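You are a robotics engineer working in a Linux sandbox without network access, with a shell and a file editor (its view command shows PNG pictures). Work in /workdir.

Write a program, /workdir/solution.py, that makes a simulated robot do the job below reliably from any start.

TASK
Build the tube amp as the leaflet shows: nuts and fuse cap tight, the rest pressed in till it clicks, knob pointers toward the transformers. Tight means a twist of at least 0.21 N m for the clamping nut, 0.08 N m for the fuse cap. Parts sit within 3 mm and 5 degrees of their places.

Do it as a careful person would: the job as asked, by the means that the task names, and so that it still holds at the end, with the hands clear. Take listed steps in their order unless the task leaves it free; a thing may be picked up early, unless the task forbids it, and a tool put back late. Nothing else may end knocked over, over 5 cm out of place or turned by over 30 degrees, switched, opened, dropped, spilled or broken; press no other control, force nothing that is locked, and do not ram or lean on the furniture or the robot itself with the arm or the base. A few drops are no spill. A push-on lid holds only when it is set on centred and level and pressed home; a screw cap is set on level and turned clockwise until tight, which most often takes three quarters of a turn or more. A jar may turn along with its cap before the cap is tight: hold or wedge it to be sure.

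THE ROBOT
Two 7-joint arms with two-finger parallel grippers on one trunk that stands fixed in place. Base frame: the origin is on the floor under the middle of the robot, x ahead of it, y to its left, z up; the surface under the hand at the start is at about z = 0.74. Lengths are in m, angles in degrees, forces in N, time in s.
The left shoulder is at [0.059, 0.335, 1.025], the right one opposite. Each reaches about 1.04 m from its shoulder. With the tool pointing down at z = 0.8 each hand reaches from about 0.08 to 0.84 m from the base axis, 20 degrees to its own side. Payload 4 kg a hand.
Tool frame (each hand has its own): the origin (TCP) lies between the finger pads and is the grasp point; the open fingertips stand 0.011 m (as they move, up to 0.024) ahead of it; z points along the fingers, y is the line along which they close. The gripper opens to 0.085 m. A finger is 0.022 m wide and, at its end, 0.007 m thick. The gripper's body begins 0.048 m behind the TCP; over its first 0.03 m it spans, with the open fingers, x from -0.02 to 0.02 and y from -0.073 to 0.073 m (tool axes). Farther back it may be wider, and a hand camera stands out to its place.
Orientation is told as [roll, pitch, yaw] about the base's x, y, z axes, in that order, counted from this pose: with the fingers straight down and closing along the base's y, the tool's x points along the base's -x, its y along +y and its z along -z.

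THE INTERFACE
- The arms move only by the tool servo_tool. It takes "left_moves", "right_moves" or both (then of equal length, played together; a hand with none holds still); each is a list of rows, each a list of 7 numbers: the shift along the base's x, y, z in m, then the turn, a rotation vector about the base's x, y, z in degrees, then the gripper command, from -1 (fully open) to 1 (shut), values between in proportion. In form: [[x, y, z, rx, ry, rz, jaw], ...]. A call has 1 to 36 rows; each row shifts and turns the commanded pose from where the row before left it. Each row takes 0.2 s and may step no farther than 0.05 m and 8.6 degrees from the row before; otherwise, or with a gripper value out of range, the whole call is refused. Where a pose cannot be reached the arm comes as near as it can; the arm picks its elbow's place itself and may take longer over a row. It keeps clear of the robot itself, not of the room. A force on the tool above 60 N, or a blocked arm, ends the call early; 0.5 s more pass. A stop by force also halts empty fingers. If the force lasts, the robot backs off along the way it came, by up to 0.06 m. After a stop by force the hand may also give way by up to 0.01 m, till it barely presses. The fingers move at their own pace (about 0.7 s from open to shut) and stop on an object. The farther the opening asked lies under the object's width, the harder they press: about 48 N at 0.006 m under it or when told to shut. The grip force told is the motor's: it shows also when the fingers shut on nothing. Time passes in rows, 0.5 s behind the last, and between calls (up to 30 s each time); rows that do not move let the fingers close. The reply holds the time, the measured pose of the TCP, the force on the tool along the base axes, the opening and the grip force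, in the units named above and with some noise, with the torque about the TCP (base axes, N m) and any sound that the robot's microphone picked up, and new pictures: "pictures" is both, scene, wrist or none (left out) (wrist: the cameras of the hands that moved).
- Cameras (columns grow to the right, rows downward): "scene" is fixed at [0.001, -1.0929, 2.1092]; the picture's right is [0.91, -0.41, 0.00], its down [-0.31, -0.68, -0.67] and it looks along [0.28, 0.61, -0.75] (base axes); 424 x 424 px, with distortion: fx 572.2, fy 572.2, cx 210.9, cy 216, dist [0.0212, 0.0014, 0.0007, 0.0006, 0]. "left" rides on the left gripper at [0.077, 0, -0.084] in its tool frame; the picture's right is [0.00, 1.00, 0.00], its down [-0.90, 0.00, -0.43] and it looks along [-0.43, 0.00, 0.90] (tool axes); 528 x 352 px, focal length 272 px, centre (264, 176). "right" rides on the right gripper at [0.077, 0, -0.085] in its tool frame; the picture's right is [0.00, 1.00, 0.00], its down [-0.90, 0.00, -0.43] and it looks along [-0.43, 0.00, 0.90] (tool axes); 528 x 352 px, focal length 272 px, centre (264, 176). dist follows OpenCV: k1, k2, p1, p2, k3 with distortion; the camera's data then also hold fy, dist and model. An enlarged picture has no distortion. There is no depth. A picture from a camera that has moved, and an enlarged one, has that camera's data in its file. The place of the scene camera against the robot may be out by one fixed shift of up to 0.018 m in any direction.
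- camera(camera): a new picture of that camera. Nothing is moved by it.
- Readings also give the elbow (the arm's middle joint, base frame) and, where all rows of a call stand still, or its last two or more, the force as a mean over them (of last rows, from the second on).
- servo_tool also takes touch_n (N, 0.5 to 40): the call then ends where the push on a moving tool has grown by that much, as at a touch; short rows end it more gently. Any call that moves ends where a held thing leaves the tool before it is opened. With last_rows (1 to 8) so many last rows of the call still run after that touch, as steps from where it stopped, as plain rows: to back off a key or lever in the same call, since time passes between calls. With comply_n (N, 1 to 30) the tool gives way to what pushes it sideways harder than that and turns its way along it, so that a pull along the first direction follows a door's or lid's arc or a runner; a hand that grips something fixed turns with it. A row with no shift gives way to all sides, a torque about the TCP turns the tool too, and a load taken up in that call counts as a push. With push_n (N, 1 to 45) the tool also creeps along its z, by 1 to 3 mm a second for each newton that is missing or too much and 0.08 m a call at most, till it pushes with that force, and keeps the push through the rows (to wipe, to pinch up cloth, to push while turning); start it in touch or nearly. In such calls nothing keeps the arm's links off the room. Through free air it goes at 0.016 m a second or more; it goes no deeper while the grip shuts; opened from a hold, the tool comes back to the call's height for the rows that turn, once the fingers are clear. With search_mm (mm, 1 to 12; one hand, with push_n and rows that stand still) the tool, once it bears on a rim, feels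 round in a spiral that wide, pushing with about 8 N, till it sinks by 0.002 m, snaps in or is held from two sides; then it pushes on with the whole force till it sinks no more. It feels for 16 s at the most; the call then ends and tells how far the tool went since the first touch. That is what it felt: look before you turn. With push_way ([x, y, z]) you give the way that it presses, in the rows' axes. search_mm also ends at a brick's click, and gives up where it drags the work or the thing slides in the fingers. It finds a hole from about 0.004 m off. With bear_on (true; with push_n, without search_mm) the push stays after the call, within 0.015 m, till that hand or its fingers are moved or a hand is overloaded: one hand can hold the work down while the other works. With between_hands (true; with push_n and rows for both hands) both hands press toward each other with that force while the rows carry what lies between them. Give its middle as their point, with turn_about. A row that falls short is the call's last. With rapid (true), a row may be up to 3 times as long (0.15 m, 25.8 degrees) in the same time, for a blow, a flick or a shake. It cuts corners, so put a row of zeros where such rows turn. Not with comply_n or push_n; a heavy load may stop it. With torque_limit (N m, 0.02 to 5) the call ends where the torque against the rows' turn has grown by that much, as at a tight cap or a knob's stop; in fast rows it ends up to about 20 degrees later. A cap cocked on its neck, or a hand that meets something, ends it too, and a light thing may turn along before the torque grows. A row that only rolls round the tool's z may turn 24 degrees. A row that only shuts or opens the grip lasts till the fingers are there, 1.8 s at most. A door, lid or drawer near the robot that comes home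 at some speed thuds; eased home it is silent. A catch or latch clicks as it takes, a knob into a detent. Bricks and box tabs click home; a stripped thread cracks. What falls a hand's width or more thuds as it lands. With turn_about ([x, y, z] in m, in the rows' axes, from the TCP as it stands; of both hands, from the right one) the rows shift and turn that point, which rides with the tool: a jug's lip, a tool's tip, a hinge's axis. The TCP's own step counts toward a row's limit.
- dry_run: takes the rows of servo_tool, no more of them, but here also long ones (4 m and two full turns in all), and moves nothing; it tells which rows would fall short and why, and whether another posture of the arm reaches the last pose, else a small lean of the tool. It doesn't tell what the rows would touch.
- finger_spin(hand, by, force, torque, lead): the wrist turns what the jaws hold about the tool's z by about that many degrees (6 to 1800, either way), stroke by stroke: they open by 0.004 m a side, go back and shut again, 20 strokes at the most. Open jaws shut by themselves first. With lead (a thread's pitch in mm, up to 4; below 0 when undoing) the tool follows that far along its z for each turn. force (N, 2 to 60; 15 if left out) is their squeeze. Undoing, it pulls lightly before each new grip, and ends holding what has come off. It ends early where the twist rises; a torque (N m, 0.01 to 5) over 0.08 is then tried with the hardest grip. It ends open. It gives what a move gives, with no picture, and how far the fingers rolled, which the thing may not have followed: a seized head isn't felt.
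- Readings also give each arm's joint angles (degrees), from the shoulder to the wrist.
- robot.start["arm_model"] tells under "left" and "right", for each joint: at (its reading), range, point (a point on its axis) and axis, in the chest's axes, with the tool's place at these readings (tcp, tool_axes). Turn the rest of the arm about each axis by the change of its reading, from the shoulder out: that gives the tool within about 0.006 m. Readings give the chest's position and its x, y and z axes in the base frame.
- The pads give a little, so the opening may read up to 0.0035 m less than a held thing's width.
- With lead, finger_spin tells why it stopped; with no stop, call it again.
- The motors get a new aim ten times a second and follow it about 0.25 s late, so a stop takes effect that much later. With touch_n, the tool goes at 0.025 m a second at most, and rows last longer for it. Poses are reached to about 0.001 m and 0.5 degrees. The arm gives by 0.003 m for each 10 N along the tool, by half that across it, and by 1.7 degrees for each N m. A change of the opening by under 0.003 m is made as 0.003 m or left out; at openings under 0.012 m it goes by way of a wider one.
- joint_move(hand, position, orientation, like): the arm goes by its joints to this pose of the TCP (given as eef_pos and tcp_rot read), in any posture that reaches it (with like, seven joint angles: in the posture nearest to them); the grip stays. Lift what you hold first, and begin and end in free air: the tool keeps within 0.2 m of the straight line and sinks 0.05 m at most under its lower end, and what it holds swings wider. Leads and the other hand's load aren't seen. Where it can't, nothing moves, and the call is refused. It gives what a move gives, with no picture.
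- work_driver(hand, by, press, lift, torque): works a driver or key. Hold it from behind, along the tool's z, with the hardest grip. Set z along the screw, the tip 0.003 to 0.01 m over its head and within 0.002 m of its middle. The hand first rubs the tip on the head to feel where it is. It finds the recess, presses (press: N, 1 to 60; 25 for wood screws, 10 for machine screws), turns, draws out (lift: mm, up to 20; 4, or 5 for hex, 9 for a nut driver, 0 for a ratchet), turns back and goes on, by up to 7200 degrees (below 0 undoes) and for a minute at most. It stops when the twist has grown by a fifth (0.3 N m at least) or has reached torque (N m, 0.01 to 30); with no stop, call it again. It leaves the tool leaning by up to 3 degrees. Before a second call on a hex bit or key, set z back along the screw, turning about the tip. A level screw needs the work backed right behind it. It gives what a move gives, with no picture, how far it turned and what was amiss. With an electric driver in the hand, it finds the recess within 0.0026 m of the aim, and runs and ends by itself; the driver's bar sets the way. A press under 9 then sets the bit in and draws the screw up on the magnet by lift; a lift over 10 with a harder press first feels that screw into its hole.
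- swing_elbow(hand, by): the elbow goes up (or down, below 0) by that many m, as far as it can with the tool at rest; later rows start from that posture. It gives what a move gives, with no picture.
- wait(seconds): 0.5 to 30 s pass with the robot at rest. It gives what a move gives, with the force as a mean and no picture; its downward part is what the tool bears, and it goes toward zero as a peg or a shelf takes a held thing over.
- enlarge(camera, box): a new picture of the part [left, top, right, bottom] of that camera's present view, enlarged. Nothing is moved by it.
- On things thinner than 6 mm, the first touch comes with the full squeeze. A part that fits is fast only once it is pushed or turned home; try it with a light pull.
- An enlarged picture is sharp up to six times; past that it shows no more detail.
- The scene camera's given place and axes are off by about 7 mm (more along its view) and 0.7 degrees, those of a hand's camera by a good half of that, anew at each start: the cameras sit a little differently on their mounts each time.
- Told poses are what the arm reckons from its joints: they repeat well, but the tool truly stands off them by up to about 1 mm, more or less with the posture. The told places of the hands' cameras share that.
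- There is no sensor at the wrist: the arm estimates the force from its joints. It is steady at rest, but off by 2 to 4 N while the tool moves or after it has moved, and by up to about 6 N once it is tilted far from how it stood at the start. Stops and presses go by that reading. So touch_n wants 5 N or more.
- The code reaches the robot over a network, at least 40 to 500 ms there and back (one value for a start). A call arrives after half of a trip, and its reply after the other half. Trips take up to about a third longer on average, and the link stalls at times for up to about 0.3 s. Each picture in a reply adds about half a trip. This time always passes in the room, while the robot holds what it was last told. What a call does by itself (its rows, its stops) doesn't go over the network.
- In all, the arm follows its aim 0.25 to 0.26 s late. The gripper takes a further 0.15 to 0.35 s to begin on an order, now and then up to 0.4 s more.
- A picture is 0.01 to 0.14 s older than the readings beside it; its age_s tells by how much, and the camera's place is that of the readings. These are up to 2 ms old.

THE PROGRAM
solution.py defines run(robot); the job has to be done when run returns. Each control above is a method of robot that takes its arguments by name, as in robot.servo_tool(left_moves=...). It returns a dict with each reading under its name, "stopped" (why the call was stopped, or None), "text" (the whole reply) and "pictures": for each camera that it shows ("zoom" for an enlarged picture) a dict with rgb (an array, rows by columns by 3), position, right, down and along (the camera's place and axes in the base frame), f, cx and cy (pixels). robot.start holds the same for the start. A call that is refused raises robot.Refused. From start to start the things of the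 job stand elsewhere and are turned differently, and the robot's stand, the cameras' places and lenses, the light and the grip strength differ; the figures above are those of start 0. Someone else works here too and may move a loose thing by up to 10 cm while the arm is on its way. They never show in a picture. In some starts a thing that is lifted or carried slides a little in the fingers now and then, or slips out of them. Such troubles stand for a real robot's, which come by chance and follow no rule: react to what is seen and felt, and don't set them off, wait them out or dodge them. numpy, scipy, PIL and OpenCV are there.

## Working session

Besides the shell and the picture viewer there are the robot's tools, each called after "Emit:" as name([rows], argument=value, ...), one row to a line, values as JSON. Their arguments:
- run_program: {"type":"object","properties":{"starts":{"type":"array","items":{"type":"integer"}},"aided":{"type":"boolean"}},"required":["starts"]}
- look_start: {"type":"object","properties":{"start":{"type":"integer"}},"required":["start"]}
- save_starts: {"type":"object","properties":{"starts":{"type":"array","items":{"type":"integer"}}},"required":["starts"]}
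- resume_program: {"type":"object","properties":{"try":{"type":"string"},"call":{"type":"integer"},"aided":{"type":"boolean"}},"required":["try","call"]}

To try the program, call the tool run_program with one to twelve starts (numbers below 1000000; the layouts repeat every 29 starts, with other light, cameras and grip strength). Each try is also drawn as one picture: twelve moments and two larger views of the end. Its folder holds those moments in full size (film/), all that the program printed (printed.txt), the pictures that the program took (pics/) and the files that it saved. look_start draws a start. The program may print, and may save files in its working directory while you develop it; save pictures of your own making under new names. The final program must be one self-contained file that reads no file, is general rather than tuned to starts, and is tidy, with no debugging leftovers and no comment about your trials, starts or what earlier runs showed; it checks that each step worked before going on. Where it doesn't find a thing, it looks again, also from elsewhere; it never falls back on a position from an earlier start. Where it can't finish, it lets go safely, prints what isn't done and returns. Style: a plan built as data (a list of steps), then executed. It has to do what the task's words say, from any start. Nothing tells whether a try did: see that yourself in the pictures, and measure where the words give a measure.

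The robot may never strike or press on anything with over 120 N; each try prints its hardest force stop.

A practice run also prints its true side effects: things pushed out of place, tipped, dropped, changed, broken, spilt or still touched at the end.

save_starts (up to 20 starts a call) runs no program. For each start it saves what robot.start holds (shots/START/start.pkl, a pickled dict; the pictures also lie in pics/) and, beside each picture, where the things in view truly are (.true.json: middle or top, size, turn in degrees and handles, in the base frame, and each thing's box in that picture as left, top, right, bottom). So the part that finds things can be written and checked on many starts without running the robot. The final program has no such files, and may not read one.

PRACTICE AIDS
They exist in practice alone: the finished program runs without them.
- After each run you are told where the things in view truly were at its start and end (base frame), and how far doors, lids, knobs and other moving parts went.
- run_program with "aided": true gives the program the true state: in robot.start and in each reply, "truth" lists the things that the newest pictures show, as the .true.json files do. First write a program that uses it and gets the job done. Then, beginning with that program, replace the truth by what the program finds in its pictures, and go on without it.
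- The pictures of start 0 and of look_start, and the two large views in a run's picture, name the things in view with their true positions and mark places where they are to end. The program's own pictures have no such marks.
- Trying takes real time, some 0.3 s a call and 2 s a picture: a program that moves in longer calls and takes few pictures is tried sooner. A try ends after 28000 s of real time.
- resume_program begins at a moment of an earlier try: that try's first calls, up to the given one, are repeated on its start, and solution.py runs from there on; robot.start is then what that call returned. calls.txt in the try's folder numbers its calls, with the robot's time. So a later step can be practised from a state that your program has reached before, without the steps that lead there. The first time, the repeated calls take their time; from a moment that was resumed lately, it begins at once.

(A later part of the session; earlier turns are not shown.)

View /workdir/runs/024_start1028/film.png

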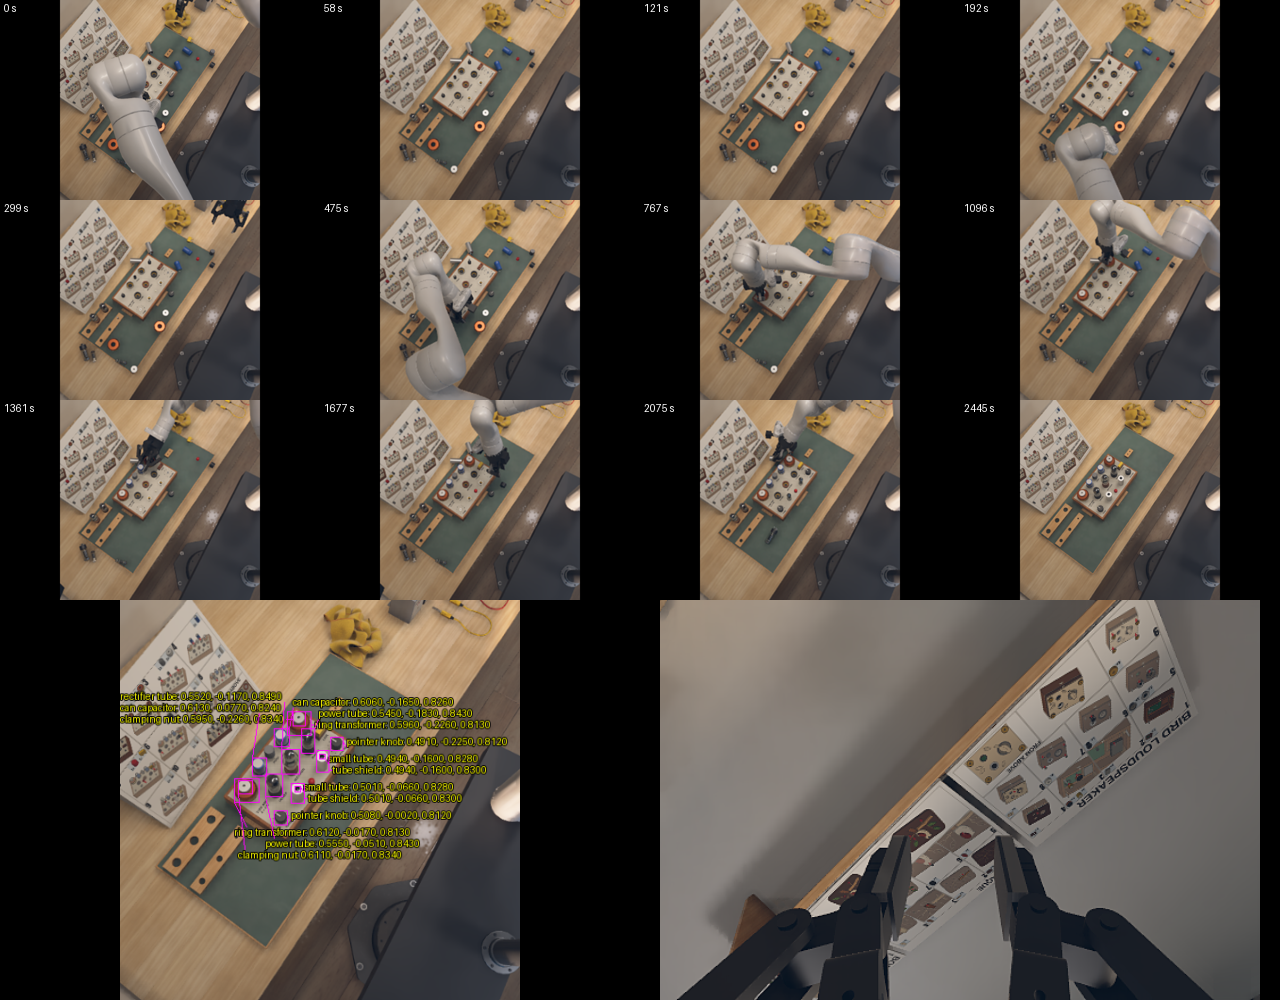

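```bash
cd /workdir && cat tools/tilt.py && cat tools/sheet.py && cat src/90_job.py
```

```text
"""tilt.py batch [plan indices]: final offsets of mounted parts from all later pictures"""
from runs import *
ims=[]
for d in sorted(glob.glob(f'/workdir/runs/{sys.argv[1]}*')):
  run=d.split('/')[-1]
  for i in map(int,sys.argv[2].split(',')):
    P=pics(run,lambda d:len(d['mounted'])>i and d['by']!='check_load')
    if not P: continue
    part=P[0].mounted[i];V=[]
    for p in P:
        ar=Group([(o.kind.body,o.pose) for j,o in enumerate(p.mounted) if j!=i and not (i in(14,15) and j==i-2)]+[(p.cover,Pose())]+([(p.load.kind.body,p.tool@p.load.pose)] if p.load else []))
        pts=part.pose.outer(part.kind.skin[:,:3]);pts=pts[pts[:,2]>part.pose.p[2]]
        if (p.shows(pts)&~ar.hides(pts,p.eye.p)).mean()>(.45 if i in(12,13) else .7): p.cover=ar;V.append(p)
    if len(V)<2: continue
    V=pick(V,part.pose.p,Group([(CHASSIS,P[0].frame)]),6,3)
    if len(V)<2: continue
    f=fit_solid(part.kind.look,part.pose,V,[1,1,1,5,5,3 if part.kind.symmetry else .01],2*MM,Group([(CHASSIS,P[0].frame)]),wobble=.4*MM);o=part.pose.inverse()@f.pose
    mv=[l for l in '\n'.join(lines(run)).split(f'=== step {i} ')[1].split('===')[0].split('\n') if l.startswith(('  move','  top'))]
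    print(run[-2:],i,len(V),(o.p*1e3).round(1),turn_vector(o.R).round(1),f'sup {f.support:.2f} doubt',np.degrees(f.doubt[3:5]).round(1),re.findall(r'lean \w+ |top',' '.join(mv))[-2:])
    ims.append(np.vstack([draw(p,[(part.kind.look,part.pose)],crop=(part.pose.p+.005*Z,.024),size=200) for p in (V*3)[:3]]))
cv2.imwrite('/tmp/a.png',np.hstack(ims[:8]))
"""sheet.py run first last [cols] [width]: contact sheet of a run's pictures"""
import sys,glob,cv2,numpy as np,os
run,a,b=sys.argv[1],int(sys.argv[2]),int(sys.argv[3]);cols=int((sys.argv+[4])[4]);w=int((sys.argv+[4,396])[5]) if len(sys.argv)>5 else 396
F=sorted((int(os.path.basename(f).split('_')[0]),f) for f in glob.glob(f'/workdir/runs/{run}/pics/*.png'))
T=[]
for n,f in F:
    if a<=n<=b:
        im=cv2.resize(cv2.imread(f),(w,w*2//3),interpolation=cv2.INTER_AREA);cv2.putText(im,str(n),(4,16),0,.55,(0,255,255),2);T.append(im)
T+=[T[0]*0]*(-len(T)%cols)
cv2.imwrite('/tmp/sheet.png',np.vstack([np.hstack(T[i:i+cols]) for i in range(0,len(T),cols)]))
# ---------------------------------------------------------------- handling the parts

ATTEMPTS = 12                               # handlings for one step, detours included
HOVER = 0.03                                # how high over a mounted part an empty hand comes and goes
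LIGHT_PUSH = 11                             # in N, to ease a part over a rim
LIGHT_PULL = 13                             # in N, more than a part weighs and too little to tip the chassis
TOP_PUSHES = [48, 53, 53]                   # in N, with the fingertips on a part's top
SETBACKS = (Trouble, ValueError, cv2.error)     # a fit may break down on an odd picture


class Builder:
    """Carries out the steps of the plan."""

    def __init__(self, robot):
        self.bench = Bench(robot)
        self.lookout = Lookout(self.bench)
        self.held = None        # the kind of part that ought to be in the fingers
        self.focus = None       # where the part for the present step was last

    def prepare(self):
        self.lookout.find_chassis()
        for arm in self.bench.arms:
            self.lookout.calibrate(arm)
        self.lookout.find_leaflet()
        for _ in range(2):
            if max(map(self.bench.missing, KINDS)) > 0:
                self.lookout.survey_bench()

    def choose(self, step):
        """The next move for a step, planned on a close look at a part for it."""
        bench, stuck = self.bench, []
        for _ in range(4):
            parts = [part for part in bench.loose
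                     if part.kind is step.kind and not any(overlap(part, other) for other in stuck)]
            if not parts:
                self.lookout.seek(step.kind)
                stuck = []
                continue
            if self.focus is None:
                self.focus = max(parts, key=lambda part: part.trust).pose.p
            known = min(parts, key=lambda part: np.linalg.norm(part.pose.p - self.focus))
            part = self.lookout.inspect(known)
            if part is None:
                self.lookout.seek(step.kind, known.pose.p)
            elif move := Planner(bench, part, step).next_move():
                return move
            else:
                stuck.append(part)
        raise DeadEnd("none was found that can be taken")

    def approach(self, move):
        """Brings the hand before a part and looks once more; gives the tool pose at the part."""
        arm, part = move.arm, move.part
        self.bench.travel(arm, [backed(part.pose @ move.hold.tool, APPROACH)], move.posture)
        arm.grip(move.opening)
        self.lookout.confirm(part, arm.photo(part.pose.p, 0.11))
        return part.pose @ move.hold.tool

    def nudge(self, move):
        """Strokes a part to its goal; a part that rolls goes half as far as the fingertips."""
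        arm, stroke = move.arm, (move.goal.p - move.part.pose.p) * (1 + move.part.rolls)
        touch = self.approach(move)
        with self.bench.trying(touch):
            arm.slide(touch.shifted(8 * MM * Z), 0.01, rest=3)
            arm.lower(touch)
            arm.slide(Pose(arm.tool.p - 3 * MM * Z, touch.R), rest=2)
            arm.slide(arm.aim.shifted(stroke), 2 * MM, rest=5)
            move.part.pose = move.goal
            arm.slide(arm.aim.shifted(0.01 * Z), 1.5 * MM)
            arm.slide(touch.shifted(LIFT * Z))

    def take(self, move):
        arm, part, hold = move.arm, move.part, move.hold
        grasp = self.approach(move)
        with self.bench.trying(grasp):
            arm.slide(backed(grasp, 0.04), rest=2)
            if not arm.slide(grasp, rest=3, touch_n=10):
                arm.slide(backed(grasp, APPROACH), 0.01)
                raise Trouble("the fingers met something on their way")
            if part.kind is FUSE and abs(part.pose.z[2]) < 0.2:     # so thin that the fingers must touch down
                arm.lower(grasp)
                arm.slide(arm.aim.shifted(1 * MM * Z), rest=2)
            missed = grasp.inner(arm.tool.p) * [1, 0, 1]
            arm.grip(0)
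            arm.rest()
            if not -4.5 * MM < arm.opening - hold.width < 2.5 * MM:
                arm.grip(max(move.opening, arm.opening + 6 * MM))
                arm.slide(backed(grasp, APPROACH), 0.01)
                raise Trouble("the fingers did not close on it")
            self.bench.loose.remove(part)
            arm.load, arm.load_width = Part(part.kind, hold.tool.inverse().shifted(-missed)), arm.opening
            self.held = part.kind

    def lift(self, arm):
        grasp = arm.aim
        with self.bench.trying(grasp):
            if not arm.slide(grasp.shifted(0.025 * Z), 0.005, touch_n=LIGHT_PULL):
                arm.rest()
                arm.slide(grasp, 0.003, rest=3)
                self.let_go(arm, grasp @ arm.load.pose)
                raise Trouble("it does not come free")
            arm.slide(grasp.shifted(LIFT * Z))

    def bring(self, arm, goal):
        tool, rise = arm.carrying(goal), self.bench.rise(arm.load.kind, goal)
        self.bench.travel(arm, [tool.shifted(rise * Z), tool, backed(tool, RETREAT)])

    def let_go(self, arm, pose):
        """Leaves the held part at that pose."""
        part = Part(self.held, pose, trust=1, support=0.5)
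        self.bench.loose.append(part)
        self.held = arm.load = None
        arm.grip(arm.load_width + RELEASE + 0.5 * MM)
        arm.rest()
        arm.slide(backed(arm.aim, RETREAT), 0.01)
        return part

    def put_down(self, arm, goal):
        self.bring(arm, goal)
        arm.rest()
        if self.lookout.check_load(arm):
            arm.slide(arm.carrying(goal).shifted(0.012 * Z), rest=3)
        arm.lower(arm.carrying(goal), 1 * MM)
        self.let_go(arm, arm.tool @ arm.load.pose)

    def line_up(self, arm, step, spin):
        """Holds the part just over its socket; gives its seat as this arm sees it."""
        clear = (max(step.rim, step.peak) - step.height) * MM * Z
        planned = arm.carrying(self.bench.frame @ step.seat @ spin)
        arm.slide(planned.shifted(clear + 0.015 * Z), 0.012, rest=4)
        if not self.lookout.check_load(arm, pointer=step.kind is KNOB):
            raise Trouble("it cannot be made out in the fingers")
        seat = self.lookout.check_chassis(arm, step) @ step.seat @ spin
        tool = arm.carrying(seat)
        hand = carried(hand_balls(round(arm.opening + RELEASE, 3)), tool.shifted(step.slack * MM * Z))
        if tool.turned(planned) > 20 or clearance(self.bench.fixtures(), hand) < -1.5 * MM:
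            raise Trouble("it has shifted too far in the fingers")
        arm.slide(tool.shifted(clear + 3 * MM * Z), 0.005, rest=4)
        return seat

    def insert(self, arm, step, goal):
        """Lowers the held part into its socket, as far as the fingers can push it; gives the seat."""
        self.bring(arm, goal)
        for _ in range(2):
            seat = self.line_up(arm, step, Pose(R=self.bench.frame.R.T @ goal.R))
            home = arm.carrying(seat).p[2]
            caught = home + (step.rim - step.height - (1 if step.action == "screw" else 2)) * MM
            arm.lower(arm.carrying(seat))
            if arm.tool.p[2] > caught:
                arm.press(LIGHT_PUSH, caught - 2 * MM)
            if arm.tool.p[2] > caught:
                arm.search()
            if arm.tool.p[2] <= caught:
                break
        else:
            raise Trouble("it does not go into its place")
        self.check_mounted()
        if step.action == "press" and step.push and not self.all_clicked():
            arm.press(step.push, home - 2 * MM)
        elif step.action == "lay" and arm.tool.p[2] > home + 1.5 * MM:
            arm.press(LIGHT_PUSH, home)
        return seat

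    @staticmethod
    def tighten(arm, step, seat):
        """Screws the held part down, with some torque to spare; tells whether it got tight."""
        home, arm.load = arm.carrying(seat), None
        for spare in [1.5] * 5 + [1.2] * 2:
            if arm.screw(step.torque * spare):
                return True
            if arm.opening < arm.load_width:
                break
            arm.slide(Pose(np.append(home.p[:2], max(arm.tool.p[2], home.p[2])), axes(-Z, arm.tool.R[:, 0])),
                      rest=2)
        return False

    def all_clicked(self):
        """Whether the present part was heard to click home, and none to pop out."""
        return self.bench.clicks() > 0

    def check_mounted(self):
        if self.bench.clicks() < 0:
            raise Trouble("another part has popped out, and has to be pressed home first")

    def come_over(self, tools, opening):
        """Brings an empty hand, so wide open, above the best of these tool poses; gives arm and pose."""
        bench, obstacles, options = self.bench, self.bench.obstacles(), []
        for arm, tool in itertools.product(bench.arms, tools):
            way = [tool.shifted(HOVER * Z), tool]
            start = arm.joints if arm is bench.active else PARKED
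            posture, cost = bench.nearest(bench.postures(arm, way, bench.room(arm)), start)
            cost += angle(tool.z, -Z) / 2 + 2 * (arm is not bench.active)
            gap = min(clearance(obstacles, carried(arm.balls(), way[0])),
                      clearance(obstacles, carried(hand_balls(opening), tool.shifted(5 * MM * Z))))
            if posture is not None and gap > 3 * MM:
                options.append((cost, arm, way, posture))
        if not options:
            raise Refusal("there is no room to press it home")
        _, arm, way, posture = min(options, key=first)
        bench.travel(arm, way, posture)
        arm.grip(opening)
        return arm, way[1]

    def press_sides(self, part):
        """Takes a flat part by its faces where it stands, which sets it upright, and presses it down."""
        width = min(part.kind.widths) * MM
        middle = (fingertip(width) + 3 * MM) * Z
        arm, tool = self.come_over([part.pose @ Pose(middle, turn(Z, yaw) @ DOWN) for yaw in (-90, 90)],
                                   width + 12 * MM)
        arm.slide(tool.shifted(0.02 * Z), rest=3)
        arm.lower(tool, 0)
        arm.grip(0)
        arm.rest()
        arm.press(GRIP_PUSH, tool.p[2] - 4 * MM)
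        arm.grip(width + RELEASE)
        arm.rest()
        arm.slide(tool.shifted(HOVER * Z), 0.01)

    def press_top(self, part, pushes):
        """Presses on a part's top with the shut fingertips, till it clicks."""
        top, clicks = part.pose.outer(part.kind.top * Z), self.bench.clicks()
        arm, tool = self.come_over([touching(top, turn(Z, yaw) @ turn(Y, lean) @ DOWN)
                                    for yaw in range(0, 360, 30) for lean in (0, -15, 15)], 0)
        for force in pushes:
            arm.slide(tool.shifted(0.012 * Z), rest=3)
            arm.lower(tool)
            with contextlib.suppress(Trouble):
                arm.press(force, tool.p[2] - 5 * MM)
            if self.bench.clicks() > clicks:
                break
        arm.slide(tool.shifted(HOVER * Z))

    def press_again(self, point, clicks):
        """If a part has popped out, presses the mounted ones from point outward, till the clicks add up."""
        bench = self.bench
        for part in sorted(bench.mounted, key=lambda part: np.linalg.norm(part.pose.p - point)):
            if part.kind in PRESSED and bench.heard("pop") and bench.clicks() < clicks:
                with contextlib.suppress(Refusal):
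                    self.press_top(part, TOP_PUSHES[:1])

    def click_home(self, part):
        """Presses home a part that stands in its socket."""
        if part.kind is LINK:
            self.press_sides(part)
        if not self.all_clicked():
            self.press_top(part, TOP_PUSHES)
        self.press_again(part.pose.p, 1)
        if not self.all_clicked():
            raise Trouble("it does not click")

    def fasten(self, arm, step, seat):
        """Leaves the held part in its socket, screwed tight or pressed home as the step says."""
        tight = step.action == "screw" and self.tighten(arm, step, seat)
        part = self.let_go(arm, seat)
        if step.action == "screw" and not tight:
            raise Trouble("it does not get tight")
        if step.action != "press":
            self.lookout.check_seat(arm, part)
        elif not self.all_clicked():
            self.lookout.check_seat(arm, part, (step.rim - step.height + 1) * MM)
            self.click_home(part)

    def handle(self, move, step):
        """Carries out a move; tells whether the step's part is then mounted."""
        arm, goal = move.arm, move.goal
        if not move.hold.width:
            self.nudge(move)
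            return False
        self.take(move)
        if move.part.kind is step.kind:
            self.focus = goal.p
        at_goal = np.linalg.norm(move.part.pose.p - goal.p) < 8 * MM
        on_thread = at_goal and move.final and step.action == "screw"
        if not on_thread:
            self.lift(arm)
        self.check_mounted()
        if not move.final:
            self.put_down(arm, goal)
            return False
        with self.bench.trying(arm.carrying(goal)):
            self.fasten(arm, step, goal if on_thread else self.insert(arm, step, goal))
        return True

    def clear_hand(self, step):
        """Gets the working hand out into the open, and empty."""
        bench, arm, room = self.bench, self.bench.active, 8 * MM
        if arm.load:
            with contextlib.suppress(Trouble):
                arm.rest()
        if self.held and not arm.load:
            below = Pose(np.append(arm.tool.p[:2], bench.frame.p[2] + PART_LEVEL))
            seat = bench.frame @ step.seat
            fallen = seat if np.linalg.norm((seat.p - below.p)[:2]) < 0.03 else below
            bench.loose.append(Part(self.held, fallen, trust=1, support=0.5))
            self.held, self.focus, room = None, fallen.p, 0.025
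            arm.grip(arm.load_width + RELEASE)
        if clearance(bench.obstacles(), carried(arm.balls(), arm.tool)) < room:
            arm.slide(arm.tool.shifted(LIFT * Z), 0.01)
        if arm.load:
            goal = Planner(bench, Part(self.held, arm.tool @ arm.load.pose), step).resting_place(arm)
            self.focus = goal.p
            self.put_down(arm, goal)

    def attempt(self, step):
        """Takes a step on from where it stands; tells whether it is then done."""
        seat = self.bench.frame @ step.seat
        if step.action == "press" and self.all_clicked():
            if self.held:
                self.let_go(self.bench.active, seat)
            return self.all_clicked()
        self.clear_hand(step)
        self.press_again(seat.p, 0)
        return self.handle(self.choose(step), step)

    def do(self, step):
        """Mounts one part, by as many handlings as that takes."""
        bench = self.bench
        bench.failed, self.focus = [], None
        for _ in range(ATTEMPTS):
            try:
                if self.attempt(step):
                    return bench.note_mounted(Part(step.kind, bench.frame @ step.seat))
            except SETBACKS as trouble:
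                print(f"The {step.kind.name}: {trouble}.")
                if isinstance(trouble, DeadEnd):
                    break
        raise Trouble(f"the {step.kind.name} could not be mounted")

    def leave(self, step):
        """Sets down whatever is still held, and takes both hands away."""
        bench = self.bench
        with contextlib.suppress(Trouble):
            if bench.active:
                self.clear_hand(step)
        for arm in bench.arms:
            with contextlib.suppress(Trouble):
                if arm.load:
                    arm.lower(arm.tool, 0.25)
                    self.let_go(arm, arm.tool @ arm.load.pose)
                bench.park(arm)


def run(robot):
    builder, steps = Builder(robot), list(PLAN)
    try:
        builder.prepare()
        while steps:
            builder.do(steps[0])
            print(f"Mounted a {steps.pop(0).kind.name}.")
    except SETBACKS as trouble:
        print(f"Stopped, as {trouble}. Not mounted: {', '.join(step.kind.name for step in steps)}.")
    else:
        print("The amp is built.")
    builder.leave(steps[0] if steps else PLAN[-1])
```

```bash
cd /workdir && cat src/50_arm.py && cat tools/runs.py
```

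```text
# ---------------------------------------------------------------- the arms

JOINT_LIMITS = np.array([175, 126, 175, 145, 175, 117, 175])
UPPER_ARM, FOREARM, WRIST_TO_TCP, LINK_RADIUS = 0.4208, 0.3143, 0.3095, 0.07
SWIVELS = np.arange(-90, 91, 10)        # the elbow's way round, from straight up to the outside
JOINT_GIVE, TOOL_GIVE = 1.05e-3, 0.3 * MM       # in rad per N m, and in m per N
STILL = np.zeros(6)
HALF_TURN = np.diag([-1.0, -1.0, 1.0])


def euler_zyz(matrices, sign):
    """The z-y-z angles of each rotation, with that sign for the middle one."""
    m = matrices * sign
    return np.degrees([np.arctan2(m[:, 1, 2], m[:, 0, 2]),
                       np.arccos(np.clip(matrices[:, 2, 2], -1, 1)) * sign,
                       np.arctan2(m[:, 2, 1], -m[:, 2, 0])]).T


class Linkage:
    """An arm's kinematics, good to about a centimetre: enough to choose postures by."""

    def __init__(self, shoulder, sign):
        self.shoulder, self.sign = shoulder, sign
        self.signs = np.array([-sign, 1, sign, 1, sign, 1, sign])

    def links(self, postures):
        """The elbow, the wrist and the tool's axes at each posture."""
        angles = np.radians(postures * self.signs)
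        upper = Rotation.from_euler("ZYZ", angles[:, :3]).as_matrix()
        fore = upper @ Rotation.from_rotvec(np.outer(angles[:, 3], Y)).as_matrix()
        tool = fore @ Rotation.from_euler("ZYZ", angles[:, 4:]).as_matrix() @ HALF_TURN
        elbow = self.shoulder + UPPER_ARM * upper[:, :, 2]
        return elbow, elbow + FOREARM * fore[:, :, 2], tool

    def tools(self, postures):
        _, wrists, tools = self.links(postures)
        return [Pose(wrist + WRIST_TO_TCP * tool[:, 2], tool) for wrist, tool in zip(wrists, tools)]

    def balls(self, postures):
        """The room that the upper arm and the forearm take up at each posture."""
        elbow, wrist, _ = self.links(postures)
        points = [self.shoulder + (elbow - self.shoulder) * k for k in (0.5, 0.75, 1)]
        points += [elbow + (wrist - elbow) * k for k in (0.25, 0.5, 0.75, 1)]
        return np.dstack([np.stack(points, 1), np.full((len(elbow), len(points)), LINK_RADIUS)])

    def rounded(self, tool):
        """A tool pose to the centimetre, rather toward the middle of the reach."""
        span = tool.p - WRIST_TO_TCP * tool.z - self.shoulder
        return Pose((tool.p - 0.035 * (span - 0.5 * unit(span))).round(2), tool.R)

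    def postures(self, tool):
        """Joint angles for a tool pose, at each swivel, twice over; None if it is out of reach."""
        span = tool.p - WRIST_TO_TCP * tool.z - self.shoulder
        length = np.linalg.norm(span)
        if not 0.25 < length < UPPER_ARM + FOREARM - 0.006:
            return None
        up, outward, ahead = axes(span, Z).T
        along = (UPPER_ARM ** 2 - FOREARM ** 2 + length ** 2) / (2 * length)
        swivel = np.radians(SWIVELS)[:, None]
        aside = np.cos(swivel) * up - np.sin(swivel) * outward * self.sign
        upper = (along * ahead + np.sqrt(UPPER_ARM ** 2 - along ** 2) * aside) / UPPER_ARM
        fore = (span - UPPER_ARM * upper) / FOREARM
        hinge = unit(np.cross(upper, fore))
        upper_axes, fore_axes = (np.stack([np.cross(hinge, z), hinge, z], 2) for z in (upper, fore))
        bend = np.full((len(SWIVELS), 1), angle(upper[0], fore[0]))
        wrist = euler_zyz(fore_axes.transpose(0, 2, 1) @ tool.R @ HALF_TURN, 1)
        branches = [np.hstack([euler_zyz(upper_axes, sign), bend, wrist]) for sign in (1, -1)]
        return np.vstack(branches) * self.signs

    @staticmethod
    def strain(postures):
        """A cost for each posture from postures(): near a limit, stretched, or with the elbow down."""
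        margin = (JOINT_LIMITS - abs(postures)).min(1)
        cost = np.maximum(25 - margin, 0) ** 2 / 150 + np.maximum(30 - postures[:, 3], 0) / 10
        cost += np.tile((SWIVELS - 10) / 60, 2) ** 2 + np.maximum(15 - postures[:, 5], 0) / 20
        return np.where(margin > 4, cost, np.inf)

    def give(self, posture):
        """How the tool yields to one newton along each base axis: a shift in m, a turn in rad."""
        here, *moved = self.tools(posture + np.eye(8, 7, -1))
        rates = np.array([[*np.degrees(tool.p - here.p), *turn_vector(tool.R @ here.R.T)] for tool in moved])
        return JOINT_GIVE * rates.T @ rates[:, :3] + TOOL_GIVE * np.eye(6, 3)


class Trouble(Exception):
    """Something did not go as it should."""


class Refusal(Trouble):
    """A move cannot be made."""


class DeadEnd(Trouble):
    """Nothing is left to try."""


class Arm:
    """One arm, with its gripper and its camera."""

    def __init__(self, robot, side):
        self.robot, self.side = robot, side
        self.sign = 1 if side == "left" else -1
        chest = np.array(robot.start["chest position"])
        self.linkage = Linkage(chest + [0.06, 0.33 * self.sign, 0], self.sign)
        self.mount = Pose()         # where the camera truly sits against its told place
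        self.chassis = None         # where this arm sees the chassis
        self.jaw = -1.0
        self.load = None            # the part in the fingers, with its pose in the tool frame
        self.load_width = 0.0
        self.sounds = []            # a snap as a part clicks home, a pop as it comes out
        self.read(robot.start)
        self.aim = self.tool

    def call(self, control, **arguments):
        """Uses one of the robot's controls, and notes what was heard meanwhile."""
        try:
            reply = getattr(self.robot, control)(**arguments)
        except self.robot.Refused as reason:
            raise Refusal(f"the {self.side} arm cannot do that: {reason}") from None
        self.sounds += re.findall("snap|pop", "".join(re.findall("heard:.*", reply["text"])))
        return reply

    def read(self, reply, may_stop=False):
        turned = Rotation.from_euler("xyz", reply[self.side + "_tcp_rot"], degrees=True)
        self.tool = Pose(reply[self.side + "_eef_pos"], turned.as_matrix() @ DOWN)
        self.joints = np.array(reply[self.side + "_joint angles"])
        self.opening = reply[self.side + "_width"]
        self.force = np.array(reply[self.side + "_force"])
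        self.stopped = reply["stopped"]
        if self.stopped:
            self.aim = self.tool
        if self.load and self.opening < 2.5 * MM:
            self.load = None
            raise Trouble("it slipped out of the fingers")
        if self.stopped and (not may_stop or "passed its limit" in self.stopped):
            raise Trouble(self.stopped)

    def balls(self):
        """The room that the hand and its load take up, in the tool frame."""
        spheres = hand_balls(round(self.opening, 3))
        if self.load is None:
            return spheres
        return np.vstack([spheres, carried(self.load.kind.skin, self.load.pose)])

    def carrying(self, pose):
        """The tool pose at which the load has that pose."""
        return pose @ self.load.pose.inverse()

    def rows(self, rows, **options):
        """Runs rows of shifts and turns; tells whether they ran out, or one of the options ended them."""
        rows = [[*map(float, row), self.jaw] for row in rows]
        for first in range(0, len(rows), 36):
            moves = {self.side + "_moves": rows[first:first + 36]}
            self.read(self.call("servo_tool", **moves, **options), may_stop=bool(options))
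            if self.stopped:
                return False
        return True

    def slide(self, goal, step=0.02, rest=0, **options):
        """Moves the tool straight to goal and lets it rest for so many rows."""
        change = np.concatenate([goal.p - self.aim.p, turn_vector(goal.R @ self.aim.R.T)])
        count = int(max(np.linalg.norm(change[:3]) / step, np.linalg.norm(change[3:]) / 7)) + 1
        self.aim = goal
        return self.rows([change / count] * count + [STILL] * rest, **options)

    def lower(self, goal, beyond=3 * MM):
        """Goes down to goal, or that much farther, till it touches; it starts at rest above it."""
        aside = (self.aim.p - self.tool.p) * [1, 1, 0]
        self.slide(goal.shifted(aside - beyond * Z), 0.004, rest=2, touch_n=7)

    def swing(self, goal, posture, splits=2):
        """Moves by the joints; a move that is refused is tried in halves."""
        angles = Rotation.from_matrix(goal.R @ DOWN).as_euler("xyz", degrees=True)
        try:
            reply = self.call("joint_move", hand=self.side, position=goal.p.tolist(),
                              orientation=angles.tolist(), like=posture.tolist())
        except Refusal:
            if not splits:
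                raise
            halfway = (self.joints + posture) / 2
            self.swing(self.linkage.tools(halfway[None])[0], halfway, splits - 1)
            self.swing(goal, posture, splits - 1)
        else:
            self.aim = goal
            self.read(reply)

    def grip(self, opening):
        self.jaw = float(np.clip(1 - 2 * opening / FULL_OPENING, -1, 1))
        self.rows([STILL])

    def rest(self):
        self.read(self.call("wait", seconds=0.5))

    def press(self, force, floor):
        """Bears straight down, harder and harder, till a click, that force or the height floor."""
        start, free, heard = self.aim, self.force[2], len(self.sounds)
        give, push = self.linkage.give(self.joints)[:, 2], 0

        def bear(newtons, rest):
            place = np.append(start.p[:2], self.tool.p[2]) - give[:3] * newtons
            self.slide(Pose(place, cv2.Rodrigues(-give[3:] * newtons)[0] @ start.R), 0.004, rest)

        for _ in range(10):
            push, before = min(push + 12, force), self.tool.p[2]
            bear(push, 2)
            push = max(push - (before - self.tool.p[2]) / give[2], self.force[2] - free - 3)
            if "snap" in self.sounds[heard:] or push > force - 1.5 or self.tool.p[2] < floor:
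                break
        bear(0, 1)

    def search(self):
        """Feels round for the hole under the held part, then takes off the push that is left."""
        free, attitude = self.force, self.aim.R
        self.rows([STILL] * 5, push_n=10, search_mm=4, push_way=[0, 0, -1])
        for _ in range(6):
            felt = self.force - free
            if np.linalg.norm(felt) < 3.5:
                break
            ease = self.linkage.give(self.joints)[:3] @ felt
            self.rows([np.append(ease / 3, [0, 0, 0])] * 3 + [STILL] * 2)
        self.aim = Pose(self.tool.p, self.aim.R)
        self.slide(Pose(self.tool.p, attitude), rest=1)

    def screw(self, torque):
        """Turns what is between the fingers clockwise for a while; tells whether it took that torque."""
        self.read(self.call("finger_spin", hand=self.side, by=1440, force=25, torque=torque, lead=1), True)
        self.aim, self.jaw = self.tool, 1 - 2 * self.opening / FULL_OPENING
        return "rose to the torque" in (self.stopped or "")

    def sees(self, target, radius=0.0):
        """Whether a level disc round target is in the camera's view, clear of the fingers."""
        points = self.tool.inner(target + radius * np.array([X, Y, -X, -Y]))
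        local = (CAMERA @ self.mount).inner(points)
        inside = (FOCAL * abs(local[:, :2]) < PICTURE / 2 * local[:, 2:]).all()
        return inside and not hand_shadow(self.opening).hides(points, CAMERA.p).any()

    def photo(self, target=None, span=None):
        """A picture; with a target, enlarged so that its height takes in span there."""
        if target is None:
            data = self.call("camera", camera=self.side)["pictures"][self.side]
        else:
            local = (self.tool @ CAMERA @ self.mount).inner(target)
            half = np.clip(FOCAL * span / 2 / local[2] / PICTURE[1], 1 / 12, 0.5) * PICTURE
            centre = np.clip(PICTURE / 2 + FOCAL * local[:2] / local[2], half, PICTURE - half)
            box = np.rint([*(centre - half), *(centre + half)]).astype(int).tolist()
            data = self.call("enlarge", camera=self.side, box=box)["pictures"]["zoom"]
        return Picture(data, self.side, self.tool, self.opening, self.mount, target)
import sys,pickle,glob,re,cv2,numpy as np
sys.path.insert(0,'/workdir');sys.path.insert(0,'/workdir/tools')
from vis import *
import dev
np.set_printoptions(precision=2,suppress=True,linewidth=200)
class R: pass
def bench_at(run,i):
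    r=R();r.start=pickle.load(open('/workdir/shots/0/start.pkl','rb'))
    b=Bench(r);dev.restore(b,f'/workdir/runs/{run}/state_{i}.pkl');return b
def lines(run): return open(f'/workdir/runs/{run}/log.txt').read().split('\n')
def nums(s): return np.array([float(x) for x in re.findall(r'-?\d+\.?\d*',s)])
mk=lambda L:[Part(KINDS[k],Pose(*q),t,s) for k,q,s,t in L]
def pics(run,want=lambda d:True):
    out=[];f=open(f'/workdir/runs/{run}/pics.pkl','rb');i=-1
    while True:
        try: d=pickle.load(f)
        except EOFError: return out
        i+=1;d['i']=i
        if not want(d): continue
        p,Rm=d['told']
        P=Picture(dict(rgb=cv2.imdecode(d['jpg'],1)[...,::-1].copy(),f=d['f'],cx=d['c'][0]+.5,cy=d['c'][1]+.5,right=Rm[:,0],down=Rm[:,1],along=Rm[:,2],position=p),d['side'],Pose(*d['tool']),d['opening'],Pose(*d['mount']),d['target'])
        P.i,P.n,P.by,P.load,P.loose,P.mounted,P.frame,P.run=i,d['n'],d['by'],d['load'] and mk([d['load']])[0],mk(d['loose']),mk(d['mounted']),Pose(*d['frame']),run
        out.append(P)
```

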